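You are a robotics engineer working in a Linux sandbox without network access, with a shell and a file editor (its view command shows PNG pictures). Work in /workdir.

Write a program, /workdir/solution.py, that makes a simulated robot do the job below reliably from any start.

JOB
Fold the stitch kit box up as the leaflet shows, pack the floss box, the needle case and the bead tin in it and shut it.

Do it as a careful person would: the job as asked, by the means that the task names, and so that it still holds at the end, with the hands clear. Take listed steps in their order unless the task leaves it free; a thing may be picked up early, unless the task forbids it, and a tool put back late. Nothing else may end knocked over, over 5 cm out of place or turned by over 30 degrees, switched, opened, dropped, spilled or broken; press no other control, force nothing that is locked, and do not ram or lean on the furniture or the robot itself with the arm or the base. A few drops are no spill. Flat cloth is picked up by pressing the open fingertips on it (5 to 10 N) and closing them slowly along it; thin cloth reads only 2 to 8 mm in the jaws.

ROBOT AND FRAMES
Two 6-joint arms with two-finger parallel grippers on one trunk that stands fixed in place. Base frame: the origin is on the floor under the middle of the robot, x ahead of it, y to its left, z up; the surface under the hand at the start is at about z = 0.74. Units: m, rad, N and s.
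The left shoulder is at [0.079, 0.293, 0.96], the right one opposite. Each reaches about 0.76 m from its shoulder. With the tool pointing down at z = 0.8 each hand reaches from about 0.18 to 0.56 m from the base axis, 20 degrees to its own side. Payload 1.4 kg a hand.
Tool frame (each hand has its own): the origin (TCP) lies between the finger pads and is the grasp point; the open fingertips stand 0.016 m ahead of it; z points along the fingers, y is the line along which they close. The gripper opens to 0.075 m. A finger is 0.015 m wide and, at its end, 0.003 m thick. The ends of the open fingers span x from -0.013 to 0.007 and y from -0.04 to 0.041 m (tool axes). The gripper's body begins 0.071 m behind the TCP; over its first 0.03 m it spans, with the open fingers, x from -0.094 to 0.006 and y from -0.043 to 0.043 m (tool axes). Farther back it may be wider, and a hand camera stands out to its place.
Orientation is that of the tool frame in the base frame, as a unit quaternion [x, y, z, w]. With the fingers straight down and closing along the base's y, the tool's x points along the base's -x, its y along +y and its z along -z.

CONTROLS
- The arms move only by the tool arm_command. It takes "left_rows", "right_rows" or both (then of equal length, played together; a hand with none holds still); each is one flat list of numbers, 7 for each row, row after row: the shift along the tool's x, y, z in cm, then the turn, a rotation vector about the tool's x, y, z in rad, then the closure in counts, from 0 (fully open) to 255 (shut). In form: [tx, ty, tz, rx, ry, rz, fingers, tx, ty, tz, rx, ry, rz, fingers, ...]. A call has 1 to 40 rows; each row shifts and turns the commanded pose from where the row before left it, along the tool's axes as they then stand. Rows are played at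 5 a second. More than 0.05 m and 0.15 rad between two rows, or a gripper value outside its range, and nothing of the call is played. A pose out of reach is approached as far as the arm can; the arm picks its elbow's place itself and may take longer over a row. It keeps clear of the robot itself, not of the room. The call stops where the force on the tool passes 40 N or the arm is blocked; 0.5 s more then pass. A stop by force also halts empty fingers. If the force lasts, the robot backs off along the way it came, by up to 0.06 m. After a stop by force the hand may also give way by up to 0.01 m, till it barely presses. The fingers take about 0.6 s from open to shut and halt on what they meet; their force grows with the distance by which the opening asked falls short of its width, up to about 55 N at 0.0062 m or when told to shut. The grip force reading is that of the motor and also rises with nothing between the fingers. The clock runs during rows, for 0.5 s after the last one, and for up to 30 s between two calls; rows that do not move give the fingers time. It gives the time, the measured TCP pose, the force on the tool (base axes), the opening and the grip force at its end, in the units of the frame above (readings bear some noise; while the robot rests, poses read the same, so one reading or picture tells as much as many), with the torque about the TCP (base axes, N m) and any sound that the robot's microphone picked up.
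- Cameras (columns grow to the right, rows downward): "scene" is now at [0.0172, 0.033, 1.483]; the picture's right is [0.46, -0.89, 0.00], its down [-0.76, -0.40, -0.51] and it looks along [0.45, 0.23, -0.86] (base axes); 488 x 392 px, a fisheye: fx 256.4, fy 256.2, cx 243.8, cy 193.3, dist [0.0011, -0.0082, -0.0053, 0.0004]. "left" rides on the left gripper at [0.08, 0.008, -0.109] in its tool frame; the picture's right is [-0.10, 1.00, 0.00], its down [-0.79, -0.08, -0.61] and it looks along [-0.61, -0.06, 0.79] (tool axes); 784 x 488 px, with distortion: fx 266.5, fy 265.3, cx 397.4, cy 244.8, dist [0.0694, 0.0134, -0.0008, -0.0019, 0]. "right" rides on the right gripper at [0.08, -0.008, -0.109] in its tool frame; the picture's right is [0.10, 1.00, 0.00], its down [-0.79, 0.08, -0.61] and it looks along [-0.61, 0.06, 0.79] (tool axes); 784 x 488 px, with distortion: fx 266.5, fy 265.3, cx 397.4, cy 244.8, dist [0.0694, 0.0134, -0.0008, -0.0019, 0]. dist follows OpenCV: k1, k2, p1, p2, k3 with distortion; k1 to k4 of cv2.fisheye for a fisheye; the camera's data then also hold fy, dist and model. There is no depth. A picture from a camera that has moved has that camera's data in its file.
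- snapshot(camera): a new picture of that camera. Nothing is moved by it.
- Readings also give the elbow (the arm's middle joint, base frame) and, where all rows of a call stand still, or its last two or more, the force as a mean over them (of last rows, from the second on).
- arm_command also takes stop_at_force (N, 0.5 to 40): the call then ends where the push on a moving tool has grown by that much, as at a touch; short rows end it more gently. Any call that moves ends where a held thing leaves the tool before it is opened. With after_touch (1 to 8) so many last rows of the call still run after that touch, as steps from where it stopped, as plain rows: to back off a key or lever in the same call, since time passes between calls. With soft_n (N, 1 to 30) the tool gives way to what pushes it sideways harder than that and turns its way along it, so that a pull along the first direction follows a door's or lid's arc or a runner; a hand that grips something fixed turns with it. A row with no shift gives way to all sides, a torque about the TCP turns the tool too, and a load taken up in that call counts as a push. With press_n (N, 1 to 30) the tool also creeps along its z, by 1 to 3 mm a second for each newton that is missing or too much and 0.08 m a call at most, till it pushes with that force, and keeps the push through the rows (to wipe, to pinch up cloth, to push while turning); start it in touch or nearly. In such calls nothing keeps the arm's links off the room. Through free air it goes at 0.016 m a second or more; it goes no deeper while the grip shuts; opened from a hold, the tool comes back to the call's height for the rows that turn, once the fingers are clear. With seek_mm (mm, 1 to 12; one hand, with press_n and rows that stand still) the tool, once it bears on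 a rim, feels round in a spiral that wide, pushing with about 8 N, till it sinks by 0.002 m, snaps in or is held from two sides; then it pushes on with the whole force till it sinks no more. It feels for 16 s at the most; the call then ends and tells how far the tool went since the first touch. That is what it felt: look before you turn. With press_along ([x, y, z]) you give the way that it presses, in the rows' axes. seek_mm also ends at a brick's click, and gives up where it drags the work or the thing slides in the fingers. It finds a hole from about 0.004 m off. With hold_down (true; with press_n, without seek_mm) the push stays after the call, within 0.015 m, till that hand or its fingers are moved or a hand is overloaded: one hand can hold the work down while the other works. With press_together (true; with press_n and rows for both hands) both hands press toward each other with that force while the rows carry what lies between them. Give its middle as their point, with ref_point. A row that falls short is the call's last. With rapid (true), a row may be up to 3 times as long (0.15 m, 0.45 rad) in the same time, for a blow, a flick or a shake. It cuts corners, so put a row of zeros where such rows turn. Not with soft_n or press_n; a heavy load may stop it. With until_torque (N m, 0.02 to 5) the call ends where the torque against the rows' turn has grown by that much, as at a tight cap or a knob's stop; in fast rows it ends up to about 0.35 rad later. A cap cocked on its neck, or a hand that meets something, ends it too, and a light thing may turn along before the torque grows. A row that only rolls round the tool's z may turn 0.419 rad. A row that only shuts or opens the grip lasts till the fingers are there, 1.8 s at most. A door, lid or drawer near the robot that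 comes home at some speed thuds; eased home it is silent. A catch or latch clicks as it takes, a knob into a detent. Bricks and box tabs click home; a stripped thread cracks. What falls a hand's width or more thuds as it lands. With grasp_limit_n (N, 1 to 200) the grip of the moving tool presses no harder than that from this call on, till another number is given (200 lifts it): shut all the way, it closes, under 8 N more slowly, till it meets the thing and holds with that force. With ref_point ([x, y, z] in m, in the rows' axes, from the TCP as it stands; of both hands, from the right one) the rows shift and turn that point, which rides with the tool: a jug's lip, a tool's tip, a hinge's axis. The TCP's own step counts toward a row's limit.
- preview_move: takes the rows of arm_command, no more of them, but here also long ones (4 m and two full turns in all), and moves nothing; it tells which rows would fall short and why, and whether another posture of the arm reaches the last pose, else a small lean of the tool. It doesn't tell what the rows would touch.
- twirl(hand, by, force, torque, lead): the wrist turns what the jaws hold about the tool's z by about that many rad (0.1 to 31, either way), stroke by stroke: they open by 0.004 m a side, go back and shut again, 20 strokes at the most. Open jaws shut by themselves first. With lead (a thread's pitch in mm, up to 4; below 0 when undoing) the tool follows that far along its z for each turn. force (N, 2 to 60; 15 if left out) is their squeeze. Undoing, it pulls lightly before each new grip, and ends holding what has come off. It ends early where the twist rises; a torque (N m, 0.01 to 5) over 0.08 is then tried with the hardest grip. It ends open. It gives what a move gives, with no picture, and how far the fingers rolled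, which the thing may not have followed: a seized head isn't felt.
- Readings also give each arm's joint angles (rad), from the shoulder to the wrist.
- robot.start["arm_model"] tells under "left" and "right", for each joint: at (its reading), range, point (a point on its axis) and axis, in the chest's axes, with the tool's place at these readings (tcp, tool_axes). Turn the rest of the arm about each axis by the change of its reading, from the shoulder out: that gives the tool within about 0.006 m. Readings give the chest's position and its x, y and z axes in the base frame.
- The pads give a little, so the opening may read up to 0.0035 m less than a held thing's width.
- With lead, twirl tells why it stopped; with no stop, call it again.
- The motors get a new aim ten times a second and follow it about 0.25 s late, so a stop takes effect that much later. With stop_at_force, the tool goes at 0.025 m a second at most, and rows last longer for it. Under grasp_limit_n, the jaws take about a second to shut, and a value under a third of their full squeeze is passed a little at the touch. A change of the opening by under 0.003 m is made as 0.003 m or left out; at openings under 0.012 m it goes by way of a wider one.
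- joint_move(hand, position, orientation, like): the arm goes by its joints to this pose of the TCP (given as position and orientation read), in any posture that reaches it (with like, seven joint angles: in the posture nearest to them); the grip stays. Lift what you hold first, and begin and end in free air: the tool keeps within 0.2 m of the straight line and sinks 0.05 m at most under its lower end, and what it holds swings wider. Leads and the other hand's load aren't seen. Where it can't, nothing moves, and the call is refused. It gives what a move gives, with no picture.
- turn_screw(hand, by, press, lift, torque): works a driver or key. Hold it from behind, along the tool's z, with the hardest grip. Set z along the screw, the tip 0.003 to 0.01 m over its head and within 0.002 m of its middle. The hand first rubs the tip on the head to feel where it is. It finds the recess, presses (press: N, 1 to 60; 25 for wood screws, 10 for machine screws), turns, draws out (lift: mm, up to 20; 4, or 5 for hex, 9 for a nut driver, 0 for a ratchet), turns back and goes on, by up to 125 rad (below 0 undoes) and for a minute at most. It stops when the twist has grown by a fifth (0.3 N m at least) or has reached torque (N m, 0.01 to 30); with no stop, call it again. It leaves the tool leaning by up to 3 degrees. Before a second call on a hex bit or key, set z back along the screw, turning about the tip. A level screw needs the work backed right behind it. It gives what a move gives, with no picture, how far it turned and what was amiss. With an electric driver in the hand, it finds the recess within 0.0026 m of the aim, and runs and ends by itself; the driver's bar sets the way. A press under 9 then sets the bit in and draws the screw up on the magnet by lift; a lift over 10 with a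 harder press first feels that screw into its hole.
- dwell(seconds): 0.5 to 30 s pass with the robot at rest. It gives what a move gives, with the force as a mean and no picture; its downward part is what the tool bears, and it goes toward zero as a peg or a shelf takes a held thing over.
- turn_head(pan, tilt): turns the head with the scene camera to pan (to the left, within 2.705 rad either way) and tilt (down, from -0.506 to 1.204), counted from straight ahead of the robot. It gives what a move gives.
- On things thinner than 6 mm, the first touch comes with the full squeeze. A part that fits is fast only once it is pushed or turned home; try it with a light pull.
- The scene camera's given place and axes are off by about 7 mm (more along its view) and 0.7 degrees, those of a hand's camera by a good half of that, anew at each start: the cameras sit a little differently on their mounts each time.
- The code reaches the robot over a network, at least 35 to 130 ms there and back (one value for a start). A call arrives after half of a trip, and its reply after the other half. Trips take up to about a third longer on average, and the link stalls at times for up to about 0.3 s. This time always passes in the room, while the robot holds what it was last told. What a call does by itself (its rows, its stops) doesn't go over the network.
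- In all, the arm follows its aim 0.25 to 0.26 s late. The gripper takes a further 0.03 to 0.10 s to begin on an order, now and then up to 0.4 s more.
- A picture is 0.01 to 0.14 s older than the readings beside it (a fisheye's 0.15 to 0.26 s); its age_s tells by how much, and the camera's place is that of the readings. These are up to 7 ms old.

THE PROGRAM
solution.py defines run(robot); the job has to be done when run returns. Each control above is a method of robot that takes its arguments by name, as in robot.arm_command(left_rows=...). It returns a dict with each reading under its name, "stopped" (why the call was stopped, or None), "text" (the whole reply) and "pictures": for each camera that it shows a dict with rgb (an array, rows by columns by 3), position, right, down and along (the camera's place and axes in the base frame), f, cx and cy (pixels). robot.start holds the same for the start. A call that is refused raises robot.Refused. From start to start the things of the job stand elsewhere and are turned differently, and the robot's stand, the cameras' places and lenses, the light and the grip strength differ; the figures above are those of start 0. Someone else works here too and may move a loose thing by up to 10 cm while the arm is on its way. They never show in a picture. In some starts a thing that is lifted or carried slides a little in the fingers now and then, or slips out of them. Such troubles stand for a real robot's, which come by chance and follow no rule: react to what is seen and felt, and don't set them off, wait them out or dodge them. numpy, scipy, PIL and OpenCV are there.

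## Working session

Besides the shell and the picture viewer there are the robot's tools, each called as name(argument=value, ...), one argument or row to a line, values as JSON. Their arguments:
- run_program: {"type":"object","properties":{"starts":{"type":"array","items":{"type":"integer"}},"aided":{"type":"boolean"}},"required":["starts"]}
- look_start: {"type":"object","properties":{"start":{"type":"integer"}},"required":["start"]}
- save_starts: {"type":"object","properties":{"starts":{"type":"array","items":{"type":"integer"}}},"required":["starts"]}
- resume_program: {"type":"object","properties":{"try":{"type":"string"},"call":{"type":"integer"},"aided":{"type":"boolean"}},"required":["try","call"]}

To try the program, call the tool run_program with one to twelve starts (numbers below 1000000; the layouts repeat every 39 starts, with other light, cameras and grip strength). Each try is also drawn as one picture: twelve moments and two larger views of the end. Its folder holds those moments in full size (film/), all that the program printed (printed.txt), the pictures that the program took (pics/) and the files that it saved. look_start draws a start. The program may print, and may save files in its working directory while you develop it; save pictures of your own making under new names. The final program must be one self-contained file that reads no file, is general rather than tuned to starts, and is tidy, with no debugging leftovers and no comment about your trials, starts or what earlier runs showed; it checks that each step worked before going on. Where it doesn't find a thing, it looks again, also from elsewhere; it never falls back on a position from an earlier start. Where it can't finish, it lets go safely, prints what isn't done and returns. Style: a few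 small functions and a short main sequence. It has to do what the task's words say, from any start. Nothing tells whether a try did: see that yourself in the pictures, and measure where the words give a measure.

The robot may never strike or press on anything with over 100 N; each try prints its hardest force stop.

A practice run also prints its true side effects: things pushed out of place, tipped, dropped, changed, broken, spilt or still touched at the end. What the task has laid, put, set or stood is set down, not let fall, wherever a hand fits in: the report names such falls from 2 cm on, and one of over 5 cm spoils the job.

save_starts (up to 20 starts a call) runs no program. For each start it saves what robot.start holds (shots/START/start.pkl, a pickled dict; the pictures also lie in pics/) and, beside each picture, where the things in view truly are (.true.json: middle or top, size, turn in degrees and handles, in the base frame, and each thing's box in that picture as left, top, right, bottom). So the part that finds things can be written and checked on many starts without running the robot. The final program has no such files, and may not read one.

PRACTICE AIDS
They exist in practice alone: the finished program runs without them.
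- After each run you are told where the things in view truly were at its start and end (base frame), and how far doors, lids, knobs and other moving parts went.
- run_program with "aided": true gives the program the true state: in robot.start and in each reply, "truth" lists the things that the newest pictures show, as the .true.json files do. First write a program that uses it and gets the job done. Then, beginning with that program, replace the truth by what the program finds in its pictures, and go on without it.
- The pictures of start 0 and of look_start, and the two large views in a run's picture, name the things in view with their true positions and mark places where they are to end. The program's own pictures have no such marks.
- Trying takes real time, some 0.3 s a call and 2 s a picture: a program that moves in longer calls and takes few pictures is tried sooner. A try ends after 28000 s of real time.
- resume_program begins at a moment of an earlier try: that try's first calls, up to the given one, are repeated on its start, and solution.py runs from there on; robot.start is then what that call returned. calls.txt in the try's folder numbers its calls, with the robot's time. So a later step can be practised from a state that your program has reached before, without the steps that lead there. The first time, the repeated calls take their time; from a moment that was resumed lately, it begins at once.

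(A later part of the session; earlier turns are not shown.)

View /workdir/my/a.png

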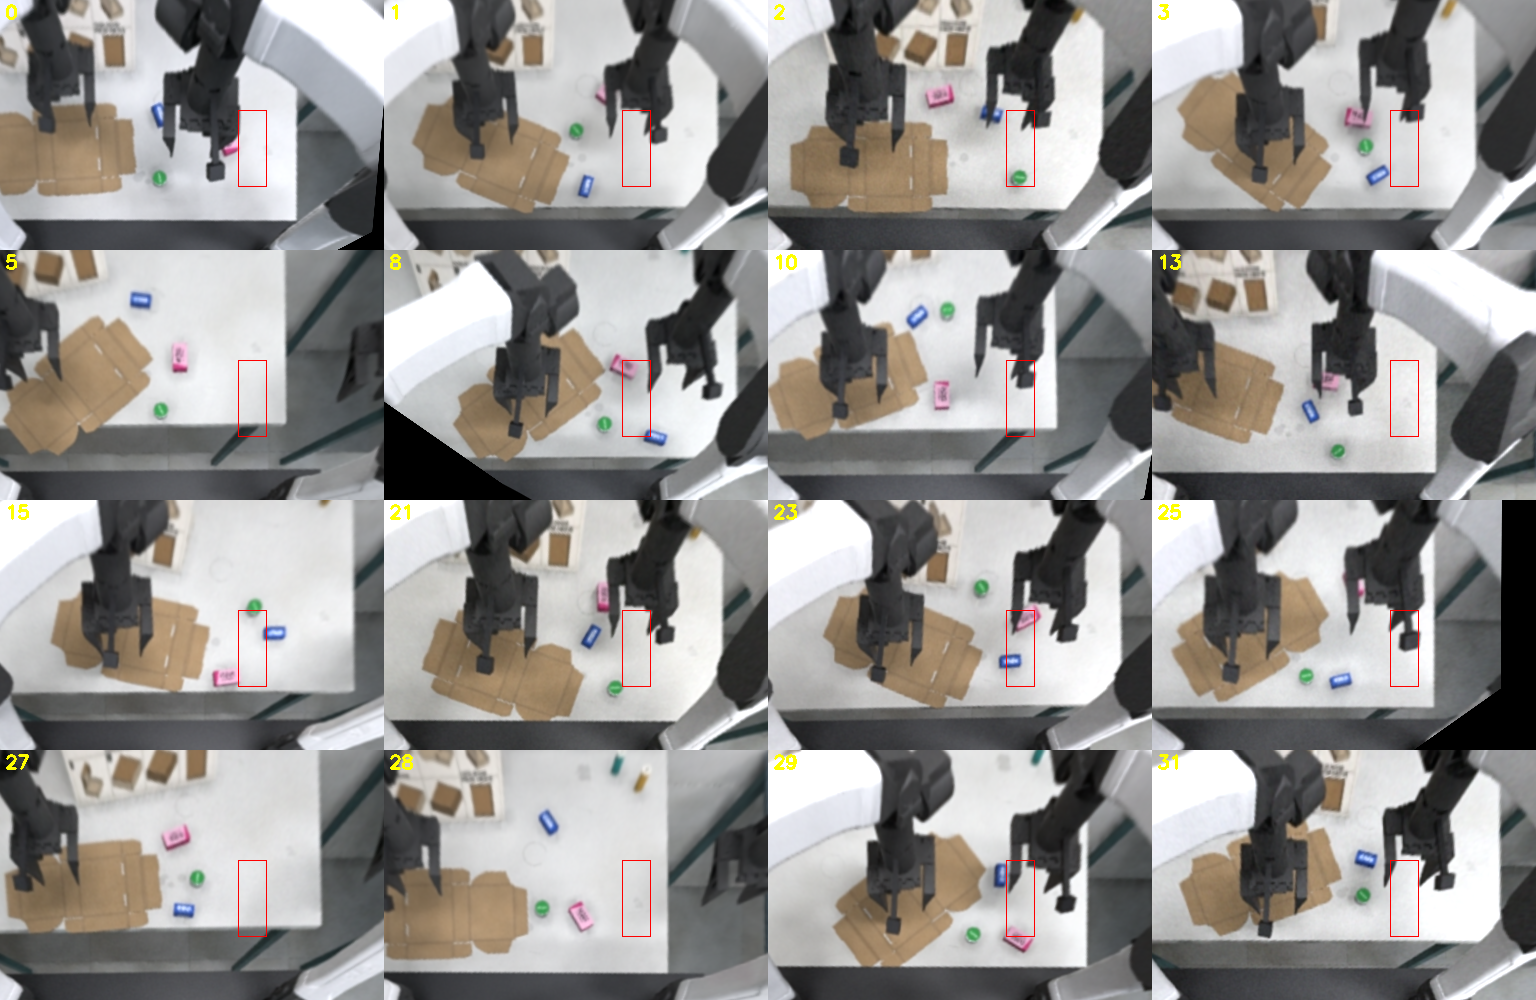

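```bash
cd /workdir; wc -l src/*.py my/e2.py; cat src/a_geom.py src/b_vis.py
```

```text
   98 src/a_geom.py
  212 src/b_vis.py
  183 src/c_arm.py
  333 src/d_job.py
   68 src/dbg.py
   27 src/harness.py
   84 my/e2.py
 1005 total
import re

import cv2
import numpy as np
from scipy.spatial.transform import Rotation

# Lengths are in mm and angles in degrees; heights count from the table top.
TABLE_Z = 740.0
X, Y, Z = np.eye(3)


def unit(v):
    return np.asarray(v, float) / np.linalg.norm(v)


def rot(axis, deg):
    return Rotation.from_rotvec(unit(axis) * np.radians(deg)).as_matrix()


def frame(R=np.eye(3), p=(0, 0, 0)):
    T = np.eye(4)
    T[:3, :3], T[:3, 3] = R, p
    return T


def about(R, point):
    """The rigid motion that turns by R round a point."""
    return frame(R, point - R @ point)


def apply(T, points):
    return np.asarray(points, float) @ T[:3, :3].T + T[:3, 3]


def flat_frame(x, y, yaw):
    return frame(rot(Z, yaw), (x, y, 0))


def wrap(deg):
    return (deg + 180) % 360 - 180


# ---------------------------------------------------------------- the blank
# Box axes: u along the front wall, v from the front wall to the lid, z up.
CARD = 2.8


def mirrored(half):
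    return half + [(-u, v) for u, v in half[::-1]]


def make_panels():
    """name: (parent, a point of its crease, direction away from the crease, outline)"""
    panels = {
        'base': (None, None, None, mirrored([(86.5, -71.6), (86.5, 71.6)])),
        'front': ('base', (0, -71.6), (0, -1), mirrored([(87.8, -119.6), (87.8, -71.6)])),
        'top': ('front', (0, -119.6), (0, -1), mirrored([(84.5, -126.5), (84.5, -119.6)])),
        'inner': ('top', (0, -126.5), (0, -1), mirrored([(81, -170.9), (84.2, -126.5)])),
        'back': ('base', (0, 71.6), (0, 1), mirrored([(86.7, 71.6), (86.7, 119.6)])),
        'lid': ('back', (0, 119.6), (0, 1), mirrored([(83.2, 119.6), (83.2, 252.5)])),
        'flap': ('lid', (0, 252.5), (0, 1), mirrored([(77, 252.5), (77, 272), (73, 285), (65, 292.5)])),
    }
    halves = {
        'side': ('base', (86.5, 0), (1, 0), [(86.5, -68.2), (134.4, -68.2), (134.4, 68.2), (86.5, 68.2)]),
        'front ear': ('side', (0, -68.2), (0, -1), [(90.7, -68.2), (90.7, -126.6), (122.1, -126.6), (132.4, -106.7), (132.6, -68.2)]),
        'back ear': ('side', (0, 68.2), (0, 1), [(90.2, 68.2), (132.6, 68.2), (132.6, 101.7), (122.5, 122.4), (90.2, 122.4)]),
        'wing': ('lid', (82, 0), (1, 0), [(83.2, 125.2), (93, 127.4), (101.4, 133.6), (113.4, 150.3), (122.1, 167.7), (122.1, 229.2), (83.2, 244.2)]),
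        'tab': ('inner', None, None, [(31, -174.4), (64, -174.4), (64, -170.9), (31, -170.9)]),
    }
    for s in (-1, 1):
        for name, (parent, point, out, outline) in halves.items():
            panels[name, s] = ((parent, s) if parent in halves else parent,
                               point and (s * point[0], point[1]), out and (s * out[0], out[1]),
                               [(s * u, v) for u, v in outline[::s]])
    return panels


PANELS = make_panels()
CREASES = [name for name, panel in PANELS.items() if panel[1]]
SLOTS = [[(s * 30, -67.6), (s * 66.5, -67.6), (s * 66.5, -62.9), (s * 30, -62.9)][::-s] for s in (-1, 1)]


def crease(name):
    """A point and the axis of a panel's crease in the flat blank, and the way out from it."""
    _, point, out, _ = PANELS[name]
    out = np.array([*out, 0.0])
    return np.array([*point, CARD / 2]), np.cross(out, Z), out


def panel_frames(root, folds):
    """For each panel, the motion that takes it from the flat blank to its place."""
    frames = {}
    for name, (parent, point, _, _) in PANELS.items():
        frames[name] = frames[parent] if parent else root
        if point:
            point, axis, _ = crease(name)
            frames[name] = frames[name] @ about(rot(axis, folds[name]), point)
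    return frames


# ---------------------------------------------------------------- pictures
class View:
    """A picture, undistorted and white-balanced, with its camera's place."""

    def __init__(self, picture, pivot=None):
        rgb = picture['rgb']
        h, w = rgb.shape[:2]
        K = np.array([[picture['f'], 0, picture['cx']], [0, picture['fy'], picture['cy']], [0, 0, 1.0]])
        fisheye = picture['model'] == 'fisheye'
        self.f = picture['f'] * (1.5 if fisheye else 1)
        self.size = (2 * w, 2 * h) if fisheye else (w, h)
        self.centre = np.array(self.size) / 2
        pinhole = np.array([[self.f, 0, self.centre[0]], [0, self.f, self.centre[1]], [0, 0, 1]])
        undistort = cv2.fisheye.initUndistortRectifyMap if fisheye else cv2.initUndistortRectifyMap
        maps = undistort(K, np.array(picture['dist'], float), np.eye(3), pinhole, self.size, cv2.CV_32FC1)
        rgb = cv2.remap(cv2.GaussianBlur(rgb.astype(np.float32), (0, 0), 0.6), *maps, cv2.INTER_LINEAR)
        sample = rgb[::4, ::4].reshape(-1, 3)
        total = sample.sum(1)
        grey = (np.ptp(sample, axis=1) < 0.07 * total) & (total > 30)
        white = np.median(sample[grey & (total >= np.percentile(total[grey], 75))], 0)
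        self.rgb = rgb / white.astype(np.float32)
        r, g, b = cv2.split(self.rgb)
        self.light = (r + g + b) / 3
        brown = np.minimum(r - b, 2.6 * np.minimum(g - b, r - g + 0.02)) / (self.light + 0.03)
        self.card = np.clip((brown - 0.16) / 0.12, -1, 1)
        self.card[self.card < 0] *= np.clip((self.light[self.card < 0] - 0.27) / 0.15, 0, 1)
        axes = np.column_stack([picture[k] for k in ('right', 'down', 'along')])
        self.read = frame(Rotation.from_matrix(axes).as_matrix(), np.array(picture['position']) * 1000 - TABLE_Z * Z)
        self.pivot = self.read[:3, 3] if pivot is None else pivot
        self.spread = np.array([7, 7, 9, 0.7, 0.7, 0.7] if fisheye else [8, 8, 8, 4, 4, 4])
        self.prior = np.zeros(6)
        self.error = np.zeros(6)

    def correction(self):
        """The motion from where the camera is read to where it truly is."""
        turn = Rotation.from_rotvec(np.radians(self.error[3:])).as_matrix()
        return frame(p=self.error[:3]) @ about(turn, self.pivot)

    def pose(self):
        return self.correction() @ self.read

    def project(self, points):
        q = apply(np.linalg.inv(self.pose()), points)
        return q[:, :2] / np.maximum(q[:, 2:], 1) * self.f + self.centre, q

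    def ground(self, pixels, height=0.0):
        """Where the rays through these pixels meet a level plane."""
        T = self.pose()
        rays = np.column_stack([(np.asarray(pixels) - self.centre) / self.f, np.ones(len(pixels))]) @ T[:3, :3].T
        return T[:3, 3] + rays * ((height - T[2, 3]) / np.minimum(rays[:, 2:], -1e-3))

    def inside(self, pixels, margin=2):
        return ((pixels > margin) & (pixels < np.array(self.size) - 1 - margin)).all(-1)


def lookup(image, pixels):
    pixels = np.asarray(pixels, np.float32).reshape(len(pixels), -1, 2)
    return cv2.remap(image, pixels[..., 0], pixels[..., 1], cv2.INTER_LINEAR)


def rim_samples(outline, spacing=5.0):
    """Points along both faces' edges of a panel, and the edges' directions."""
    points, tangents = [], []
    for a, b in zip(np.array(outline), np.roll(outline, -1, 0)):
        n = max(1, int(np.linalg.norm(b - a) / spacing))
        for z in (0, CARD):
            points += [[*(a + (b - a) * (i + 0.5) / n), z] for i in range(n)]
            tangents += [[*unit(b - a), 0]] * n
    return np.array(points), np.array(tangents)


RIMS = {name: rim_samples(panel[3]) for name, panel in PANELS.items()}
RIMS['base'] = tuple(np.vstack(parts) for parts in zip(RIMS['base'], *[rim_samples(slot, 4) for slot in SLOTS]))
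CORNERS = {name: np.array([(*p, z) for p in panel[3] for z in (0, CARD)]) for name, panel in PANELS.items()}


def ancestors(name):
    return [name] + ancestors(PANELS[name][0]) if name else []


def silhouette(view, frames):
    """The pixels that the card would cover."""
    mask = np.zeros(view.size[::-1], np.uint8)
    for name, T in frames.items():
        pixels, q = view.project(apply(T, np.vstack([CORNERS[name], RIMS[name][0]])))
        pixels = pixels[q[:, 2] > 15]
        if len(pixels) > 2:
            cv2.fillConvexPoly(mask, cv2.convexHull((pixels * 16).astype(np.int32)), 1, shift=4)
        if name == 'base':
            for slot in SLOTS:
                faces = [view.project(apply(T, [(*p, z) for p in slot])) for z in (0, CARD)]
                if min(q[:, 2].min() for _, q in faces) > 15:
                    area, hole = cv2.intersectConvexConvex(*[pixels.astype(np.float32) for pixels, _ in faces])
                    if area > 20:
                        cv2.fillConvexPoly(mask, (hole * 16).astype(np.int32), 0, shift=4)
    return mask.astype(np.float32)


def outline_offsets(view, frames, reach):
    """Seek the card's outline across the model's. Gives, for each point of it: its panel, its
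    place, the pixels that it moves per mm, the pixels that it is off and the variance of that."""
    mask = silhouette(view, frames)
    names = np.concatenate([[i] * len(RIMS[name][0]) for i, name in enumerate(frames)])
    points = np.vstack([apply(T, RIMS[name][0]) for name, T in frames.items()])
    tangents = np.vstack([RIMS[name][1] @ T[:3, :3].T for name, T in frames.items()])
    pixels, q = view.project(points)
    along = view.project(points + tangents)[0] - pixels
    normals = along[:, ::-1] * (1, -1) / (np.linalg.norm(along, axis=1, keepdims=True) + 1e-9)
    ahead, behind = (lookup(mask, pixels + s * 1.5 * normals)[:, 0] for s in (1, -1))
    normals *= np.sign(behind - ahead)[:, None]
    steps = np.arange(-reach, reach) + 0.5
    lines = pixels[:, None] + steps[:, None] * normals[:, None]
    keep = (q[:, 2] > 30) & view.inside(pixels) & (abs(behind - ahead) > 0.7)
    if not keep.any():
        return None
    names, points, q, normals, lines = (a[keep] for a in (names, points, q, normals, lines))
    covered = lookup(mask, lines) > 0.5
    room = np.minimum(*[np.cumprod(half, 1)[:, 2:].sum(1) for half in
                        (covered[:, reach - 1::-1] | (steps[reach:] < 2), ~covered[:, reach:] | (steps[reach:] < 2))]) + 2
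    seen = lookup(view.card, lines) * (abs(steps) < room[:, None])
    score = np.cumsum(np.pad(seen, ((0, 0), (1, 0))), 1) * 1.5
    chance = np.exp(score - score.max(1, keepdims=True))
    chance /= chance.sum(1, keepdims=True)
    places = np.arange(-reach, reach + 1)
    offsets = chance @ places
    variance = chance @ places ** 2 - offsets ** 2
    clear = (score.max(1) - np.maximum(score[:, 0], score[:, -1]) > 1.5) & (room > min(reach / 2, 12) - 1)
    slope = np.column_stack([normals, -(normals * q[:, :2]).sum(1) / q[:, 2]]) * view.f / q[:, 2:]
    return tuple(a[clear] for a in (names, points, slope @ view.pose()[:3, :3].T, offsets, variance))


class Box:
    """What is known of the box: its place on the table and the angle of each fold."""

    def __init__(self, place):
        self.place = np.array(place, float)
        self.tilt = 0.0
        self.folds = dict.fromkeys(CREASES, 0.0)

    def frames(self, folds=None, tilt=None):
        tipped = about(rot(X, self.tilt if tilt is None else tilt), -73 * Y)
        return panel_frames(flat_frame(*self.place) @ tipped, {**self.folds, **(folds or {})})

    def search(self, view, turns=range(0, 360, 5), cell=5):
        """Find the place afresh, by laying the outline over a plan of the table."""
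        xs, ys = np.arange(-100, 1000, cell), np.arange(-700, 800, cell)
        plan = lookup(view.card, view.project(np.array([(x, y, 0) for x in xs for y in ys]))[0].reshape(len(xs), -1, 2))
        half, eye, best = 320 // cell, view.pose()[:3, 3], -np.inf
        for yaw in turns:
            shape = np.zeros((2 * half + 1,) * 2, np.uint8)
            for name, T in panel_frames(flat_frame(*self.place[:2], yaw), self.folds).items():
                points = apply(T, CORNERS[name])
                shadow = (eye + (points - eye) * eye[2] / (eye[2] - points[:, 2:]))[:, :2] - self.place[:2]
                cv2.fillConvexPoly(shape, cv2.convexHull(np.round(shadow[:, ::-1] / cell + half).astype(np.int32)), 1)
            pattern = 1.5 * shape - 0.5 * cv2.dilate(shape, np.ones((7, 7)))
            _, score, _, (j, i) = cv2.minMaxLoc(cv2.matchTemplate(plan, pattern.astype(np.float32), cv2.TM_CCORR))
            if score > best:
                best, place, share = score, (xs[i + half], ys[j + half], wrap(yaw)), score / shape.sum()
        self.place = np.array(place, float)
        return share

    def scan(self, views, name, angles):
        """Set a fold to that of these angles whose outline agrees best with the pictures."""
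        def agreement(angle):
            self.folds[name] = angle
            return sum((silhouette(view, self.frames()) * view.card).sum() for view in views)
        self.folds[name] = float(max(angles, key=agreement))

    def fit(self, views, moved=(5, 5, 3), loose=None, reaches=(48, 32, 24, 16, 10, 6, 6, 4, 4)):
        """Fit the place, the folds in `loose` (name: spread) and the cameras' errors to pictures."""
        loose = loose or {}
        spread = np.concatenate([moved, list(loose.values())] + [v.spread for v in views])
        prior = np.concatenate([self.place, [self.folds[n] for n in loose]] + [v.prior for v in views])
        state = np.concatenate([prior[:3 + len(loose)]] + [v.error for v in views])
        for reach in reaches:
            frames = self.frames()
            rows = [r for r in (self.equations(frames, v, i, len(views), loose, reach) for i, v in enumerate(views)) if r]
            if not rows:
                return 0
            J, offsets, variance = (np.concatenate(part) for part in zip(*rows))
            step = np.zeros(len(state))
            for _ in range(6):
                scale = variance + (reach / 5) ** 2
                weight = 0.1 / scale / (1 + (offsets - J @ step) ** 2 / scale) ** 2
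                step = np.linalg.solve(J.T @ (J * weight[:, None]) + np.diag(spread ** -2.0),
                                       J.T @ (weight * offsets) + (prior - state) / spread ** 2)
            state += step
            self.place = state[:3].copy()
            self.folds.update(zip(loose, state[3:]))
            for view, error in zip(views, state[3 + len(loose):].reshape(-1, 6)):
                view.error = error.copy()
        return int((abs(offsets - J @ step) < 2).sum())

    def equations(self, frames, view, index, count, loose, reach):
        found = outline_offsets(view, frames, reach)
        if found is None:
            return None
        names, points, slope, offsets, variance = found

        def turning(point):
            return np.cross(points - point, slope) * np.pi / 180

        columns = [slope[:, :2], turning(frames['base'][:3, 3])[:, 2]]
        for name in loose:
            point, axis, _ = crease(name)
            carried = np.array([name in ancestors(n) for n in frames])[names]
            columns.append(turning(apply(frames[name], point)) @ (frames[name][:3, :3] @ axis) * carried)
        cameras = np.zeros((len(points), count, 6))
        cameras[:, index] = -np.column_stack([slope, turning(view.pivot + view.error[:3])])
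        return np.column_stack(columns + [cameras.reshape(len(points), 6 * count)]), offsets, variance
```

```bash
cd /workdir; cat src/c_arm.py
```

```text
# ---------------------------------------------------------------- the arms
TIP = frame(p=(0, 0, 16))
JOINTS = [0, 1, 3, 4, 5, 6]
STIFFNESS = np.array([72, 72, 72, 9, 9, 9]) * 1000.0  # of the joints, in N mm / rad


def rotvec(R):
    return Rotation.from_matrix(R).as_rotvec()


def turned(vector):
    return Rotation.from_rotvec(vector).as_matrix()


def pose(tip, along=-Z, closing=Y):
    """A fingertip pose from the way the fingers point and the line on which they close."""
    z = unit(along)
    y = unit(closing - z * (z @ closing))
    return frame(np.column_stack([np.cross(y, z), y, z]), tip)


def blend(A, B, share):
    return frame(turned(share * rotvec(B[:3, :3] @ A[:3, :3].T)) @ A[:3, :3], A[:3, 3] + share * (B[:3, 3] - A[:3, 3]))


def between(start, goal, speed, turn):
    """Even steps from one state to another; a state gives each hand's (command, gap)."""
    legs = [(hand, *start[hand], *goal[hand]) for hand in goal]
    count = max(max(np.linalg.norm(B[:3, 3] - A[:3, 3]) / speed, np.degrees(np.linalg.norm(rotvec(A[:3, :3].T @ B[:3, :3]))) / turn)
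                for _, A, _, B, _ in legs)
    return [{hand: (blend(A, B, share), a + share * (b - a)) for hand, A, a, B, b in legs}
            for share in np.linspace(0, 1, max(1, int(np.ceil(count))) + 1)[1:]]


class Hand:
    """One arm. Its poses are those of the point between the fingertips."""

    def __init__(self, name, start):
        self.name = name
        self.side = 1 if name == 'left' else -1
        model = start['arm_model'][name]
        chest = np.array(start['chest position']) * 1000 - TABLE_Z * Z
        self.rest = np.array(model['at'])[JOINTS]
        self.limits = np.array(model['range'])[JOINTS]
        self.pivots = np.array(model['point'])[JOINTS] * 1000 + chest
        self.axes = np.array([unit(model['axis'][j]) for j in JOINTS])
        self.home = frame(Rotation.from_matrix(np.transpose(model['tool_axes'])).as_matrix(), np.array(model['tcp']) * 1000 + chest) @ TIP
        self.error = np.zeros(6)
        self.mount = np.zeros(3)
        self.note(start)
        self.aim = self.read
        self.gap = 75.0

    def note(self, reply):
        n = self.name
        self.read = frame(Rotation.from_quat(reply[n + '_orientation']).as_matrix(), np.array(reply[n + '_position']) * 1000 - TABLE_Z * Z) @ TIP
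        self.joints = np.array(reply[n + '_joint angles'])[JOINTS]
        self.force = np.array(reply[n + '_ft_force'])
        self.width = reply[n + '_grip_width'] * 1000

    def rows(self, steps):
        """The rows that take the command through these (pose, gap) steps."""
        rows = []
        for T, self.gap in steps:
            step = TIP @ np.linalg.inv(self.aim) @ T @ np.linalg.inv(TIP)
            rows += [*step[:3, 3] / 10, *rotvec(step[:3, :3]), np.clip(255 * (1 - self.gap / 75), 0, 255)]
            self.aim = T
        return [float(value) for value in rows]

    def true(self):
        return frame(turned(np.radians(self.error[3:])) @ self.read[:3, :3], self.read[:3, 3] + self.error[:3])

    def tip(self):
        return self.true()[:3, 3]

    def forward(self, joints):
        """The pose at these joint angles, and its Jacobian."""
        T, pivots, axes = np.eye(4), [], []
        for pivot, axis, angle in zip(self.pivots, self.axes, joints - self.rest):
            pivots.append(apply(T, pivot))
            axes.append(T[:3, :3] @ axis)
            T = T @ about(turned(axis * angle), pivot)
        T = T @ self.home
        return T, np.vstack([np.cross(axes, T[:3, 3] - pivots).T, np.transpose(axes)])

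    def solve(self, target):
        """Joint angles for a pose, and the mm by which they miss it."""
        joints, weight = np.array([0.5 * -self.side, 0.9, 1.1, 0.6, 1.57, 0]), np.array([1, 1, 1, 200, 200, 200])
        for _ in range(40):
            T, J = self.forward(joints)
            miss = weight * np.r_[target[:3, 3] - T[:3, 3], rotvec(target[:3, :3] @ T[:3, :3].T)]
            if np.linalg.norm(miss) < 0.1:
                break
            J = J * weight[:, None]
            step = J.T @ np.linalg.solve(J @ J.T + 100 * np.eye(6), miss)
            joints = np.clip(joints + step / max(1, abs(step).max() / 0.4), *self.limits.T)
        return joints, np.linalg.norm(miss)

    def aim_for(self, target, push=None):
        """The command that brings the fingertips to a true pose while they push with a force."""
        target = frame(turned(-np.radians(self.error[3:])) @ target[:3, :3], target[:3, 3] - self.error[:3])
        if push is None:
            return target
        joints = self.solve(target)[0]
        T, J = self.forward(joints)
        return target @ np.linalg.inv(T) @ self.forward(joints + J[:3].T @ push / STIFFNESS)[0]


class Rig:
    """The robot with its two hands and its cameras."""

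    def __init__(self, robot):
        self.robot = robot
        self.left, self.right = self.hands = [Hand(name, robot.start) for name in ('left', 'right')]
        self.head_error = None
        self.heard = []

    def note(self, reply):
        for hand in self.hands:
            hand.note(reply)
        return reply

    def play(self, paths, speed=30, turn=7, wait=0, **options):
        """Move hands together through lists of (command, gap of the fingers), by at most
        `speed` mm and `turn` degrees a row. Tells whether the moves were made in full."""
        state = {hand: (hand.aim, hand.gap) for hand in self.hands}
        plan = []
        for i in range(max(map(len, paths.values()))):
            goal = {**state, **{hand: path[min(i, len(path) - 1)] for hand, path in paths.items()}}
            plan += between(state, goal, speed, turn)
            state = goal
        plan += [state] * wait
        moving, restarts = list(paths), 0
        while plan:
            rows = {hand.name + '_rows': hand.rows([row[hand] for row in plan[:40]]) for hand in moving}
            reply = self.note(self.robot.arm_command(**rows, **options))
            self.heard += re.findall(r'click|thud|crack', ''.join(re.findall(r'heard:.*', reply['text'])))
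            if not reply['stopped'] and 'out of reach' not in reply['text']:
                plan = plan[40:]
                continue
            for hand in self.hands if reply['stopped'] else moving:
                hand.aim = hand.read
            if 'left the tool' not in str(reply['stopped']) or restarts > 3:
                return False
            done = int(re.search(r'row (\d+)', reply['text'])[1]) - 1
            plan = between({hand: (hand.aim, plan[done][hand][1]) for hand in self.hands}, plan[done], 15, turn) + plan[done + 1:]
            moving, restarts = self.hands, restarts + 1
        return True

    def view(self, hand=None):
        """A new picture from a hand's camera, or from the head's."""
        name = hand.name if hand else 'scene'
        view = View(self.robot.snapshot(camera=name)['pictures'][name], hand and hand.read[:3, 3])
        if hand:
            view.read[:3, 3] += hand.read[:3, :3] @ hand.mount
            view.prior = view.error = hand.error * 0.7
        elif self.head_error is not None:
            view.prior = view.error = self.head_error
            view.spread = view.spread / 20
        return view

    def find_mount(self, hand):
        """Learn how a camera sits on its hand from where it sees the open fingertips."""
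        view = self.view(hand)
        view.error = np.zeros(6)
        corners = np.array([(7, -39.3, -1), (7, 39.3, -1)])
        finger = (view.light < 0.36) & (np.ptp(view.rgb, axis=2) < 0.06)
        rays = []
        for x, y in view.project(apply(hand.read, corners))[0].astype(int):
            labels = cv2.connectedComponents(finger[y - 30:y + 30, x - 30:x + 30].astype(np.uint8))[1]
            if not labels[-1].any():
                return False
            rows, columns = np.nonzero(labels == np.bincount(labels[-1][labels[-1] > 0]).argmax())
            pixel = np.array([columns[rows < rows.min() + 3].mean() + x - 30, rows.min() + y - 30.5])
            rays.append(hand.read[:3, :3].T @ view.read[:3, :3] @ [*(pixel - view.centre) / view.f, 1])
        depths, miss = np.linalg.lstsq(np.column_stack([-rays[0], rays[1]]), corners[1] - corners[0], rcond=None)[:2]
        shift = corners.mean(0) - depths @ rays / 2 - apply(np.linalg.inv(hand.read), view.read[:3, 3])
        if miss[0] > 9 or np.linalg.norm(shift) > 20:
            return False
        hand.mount = hand.mount + shift
        return True
```

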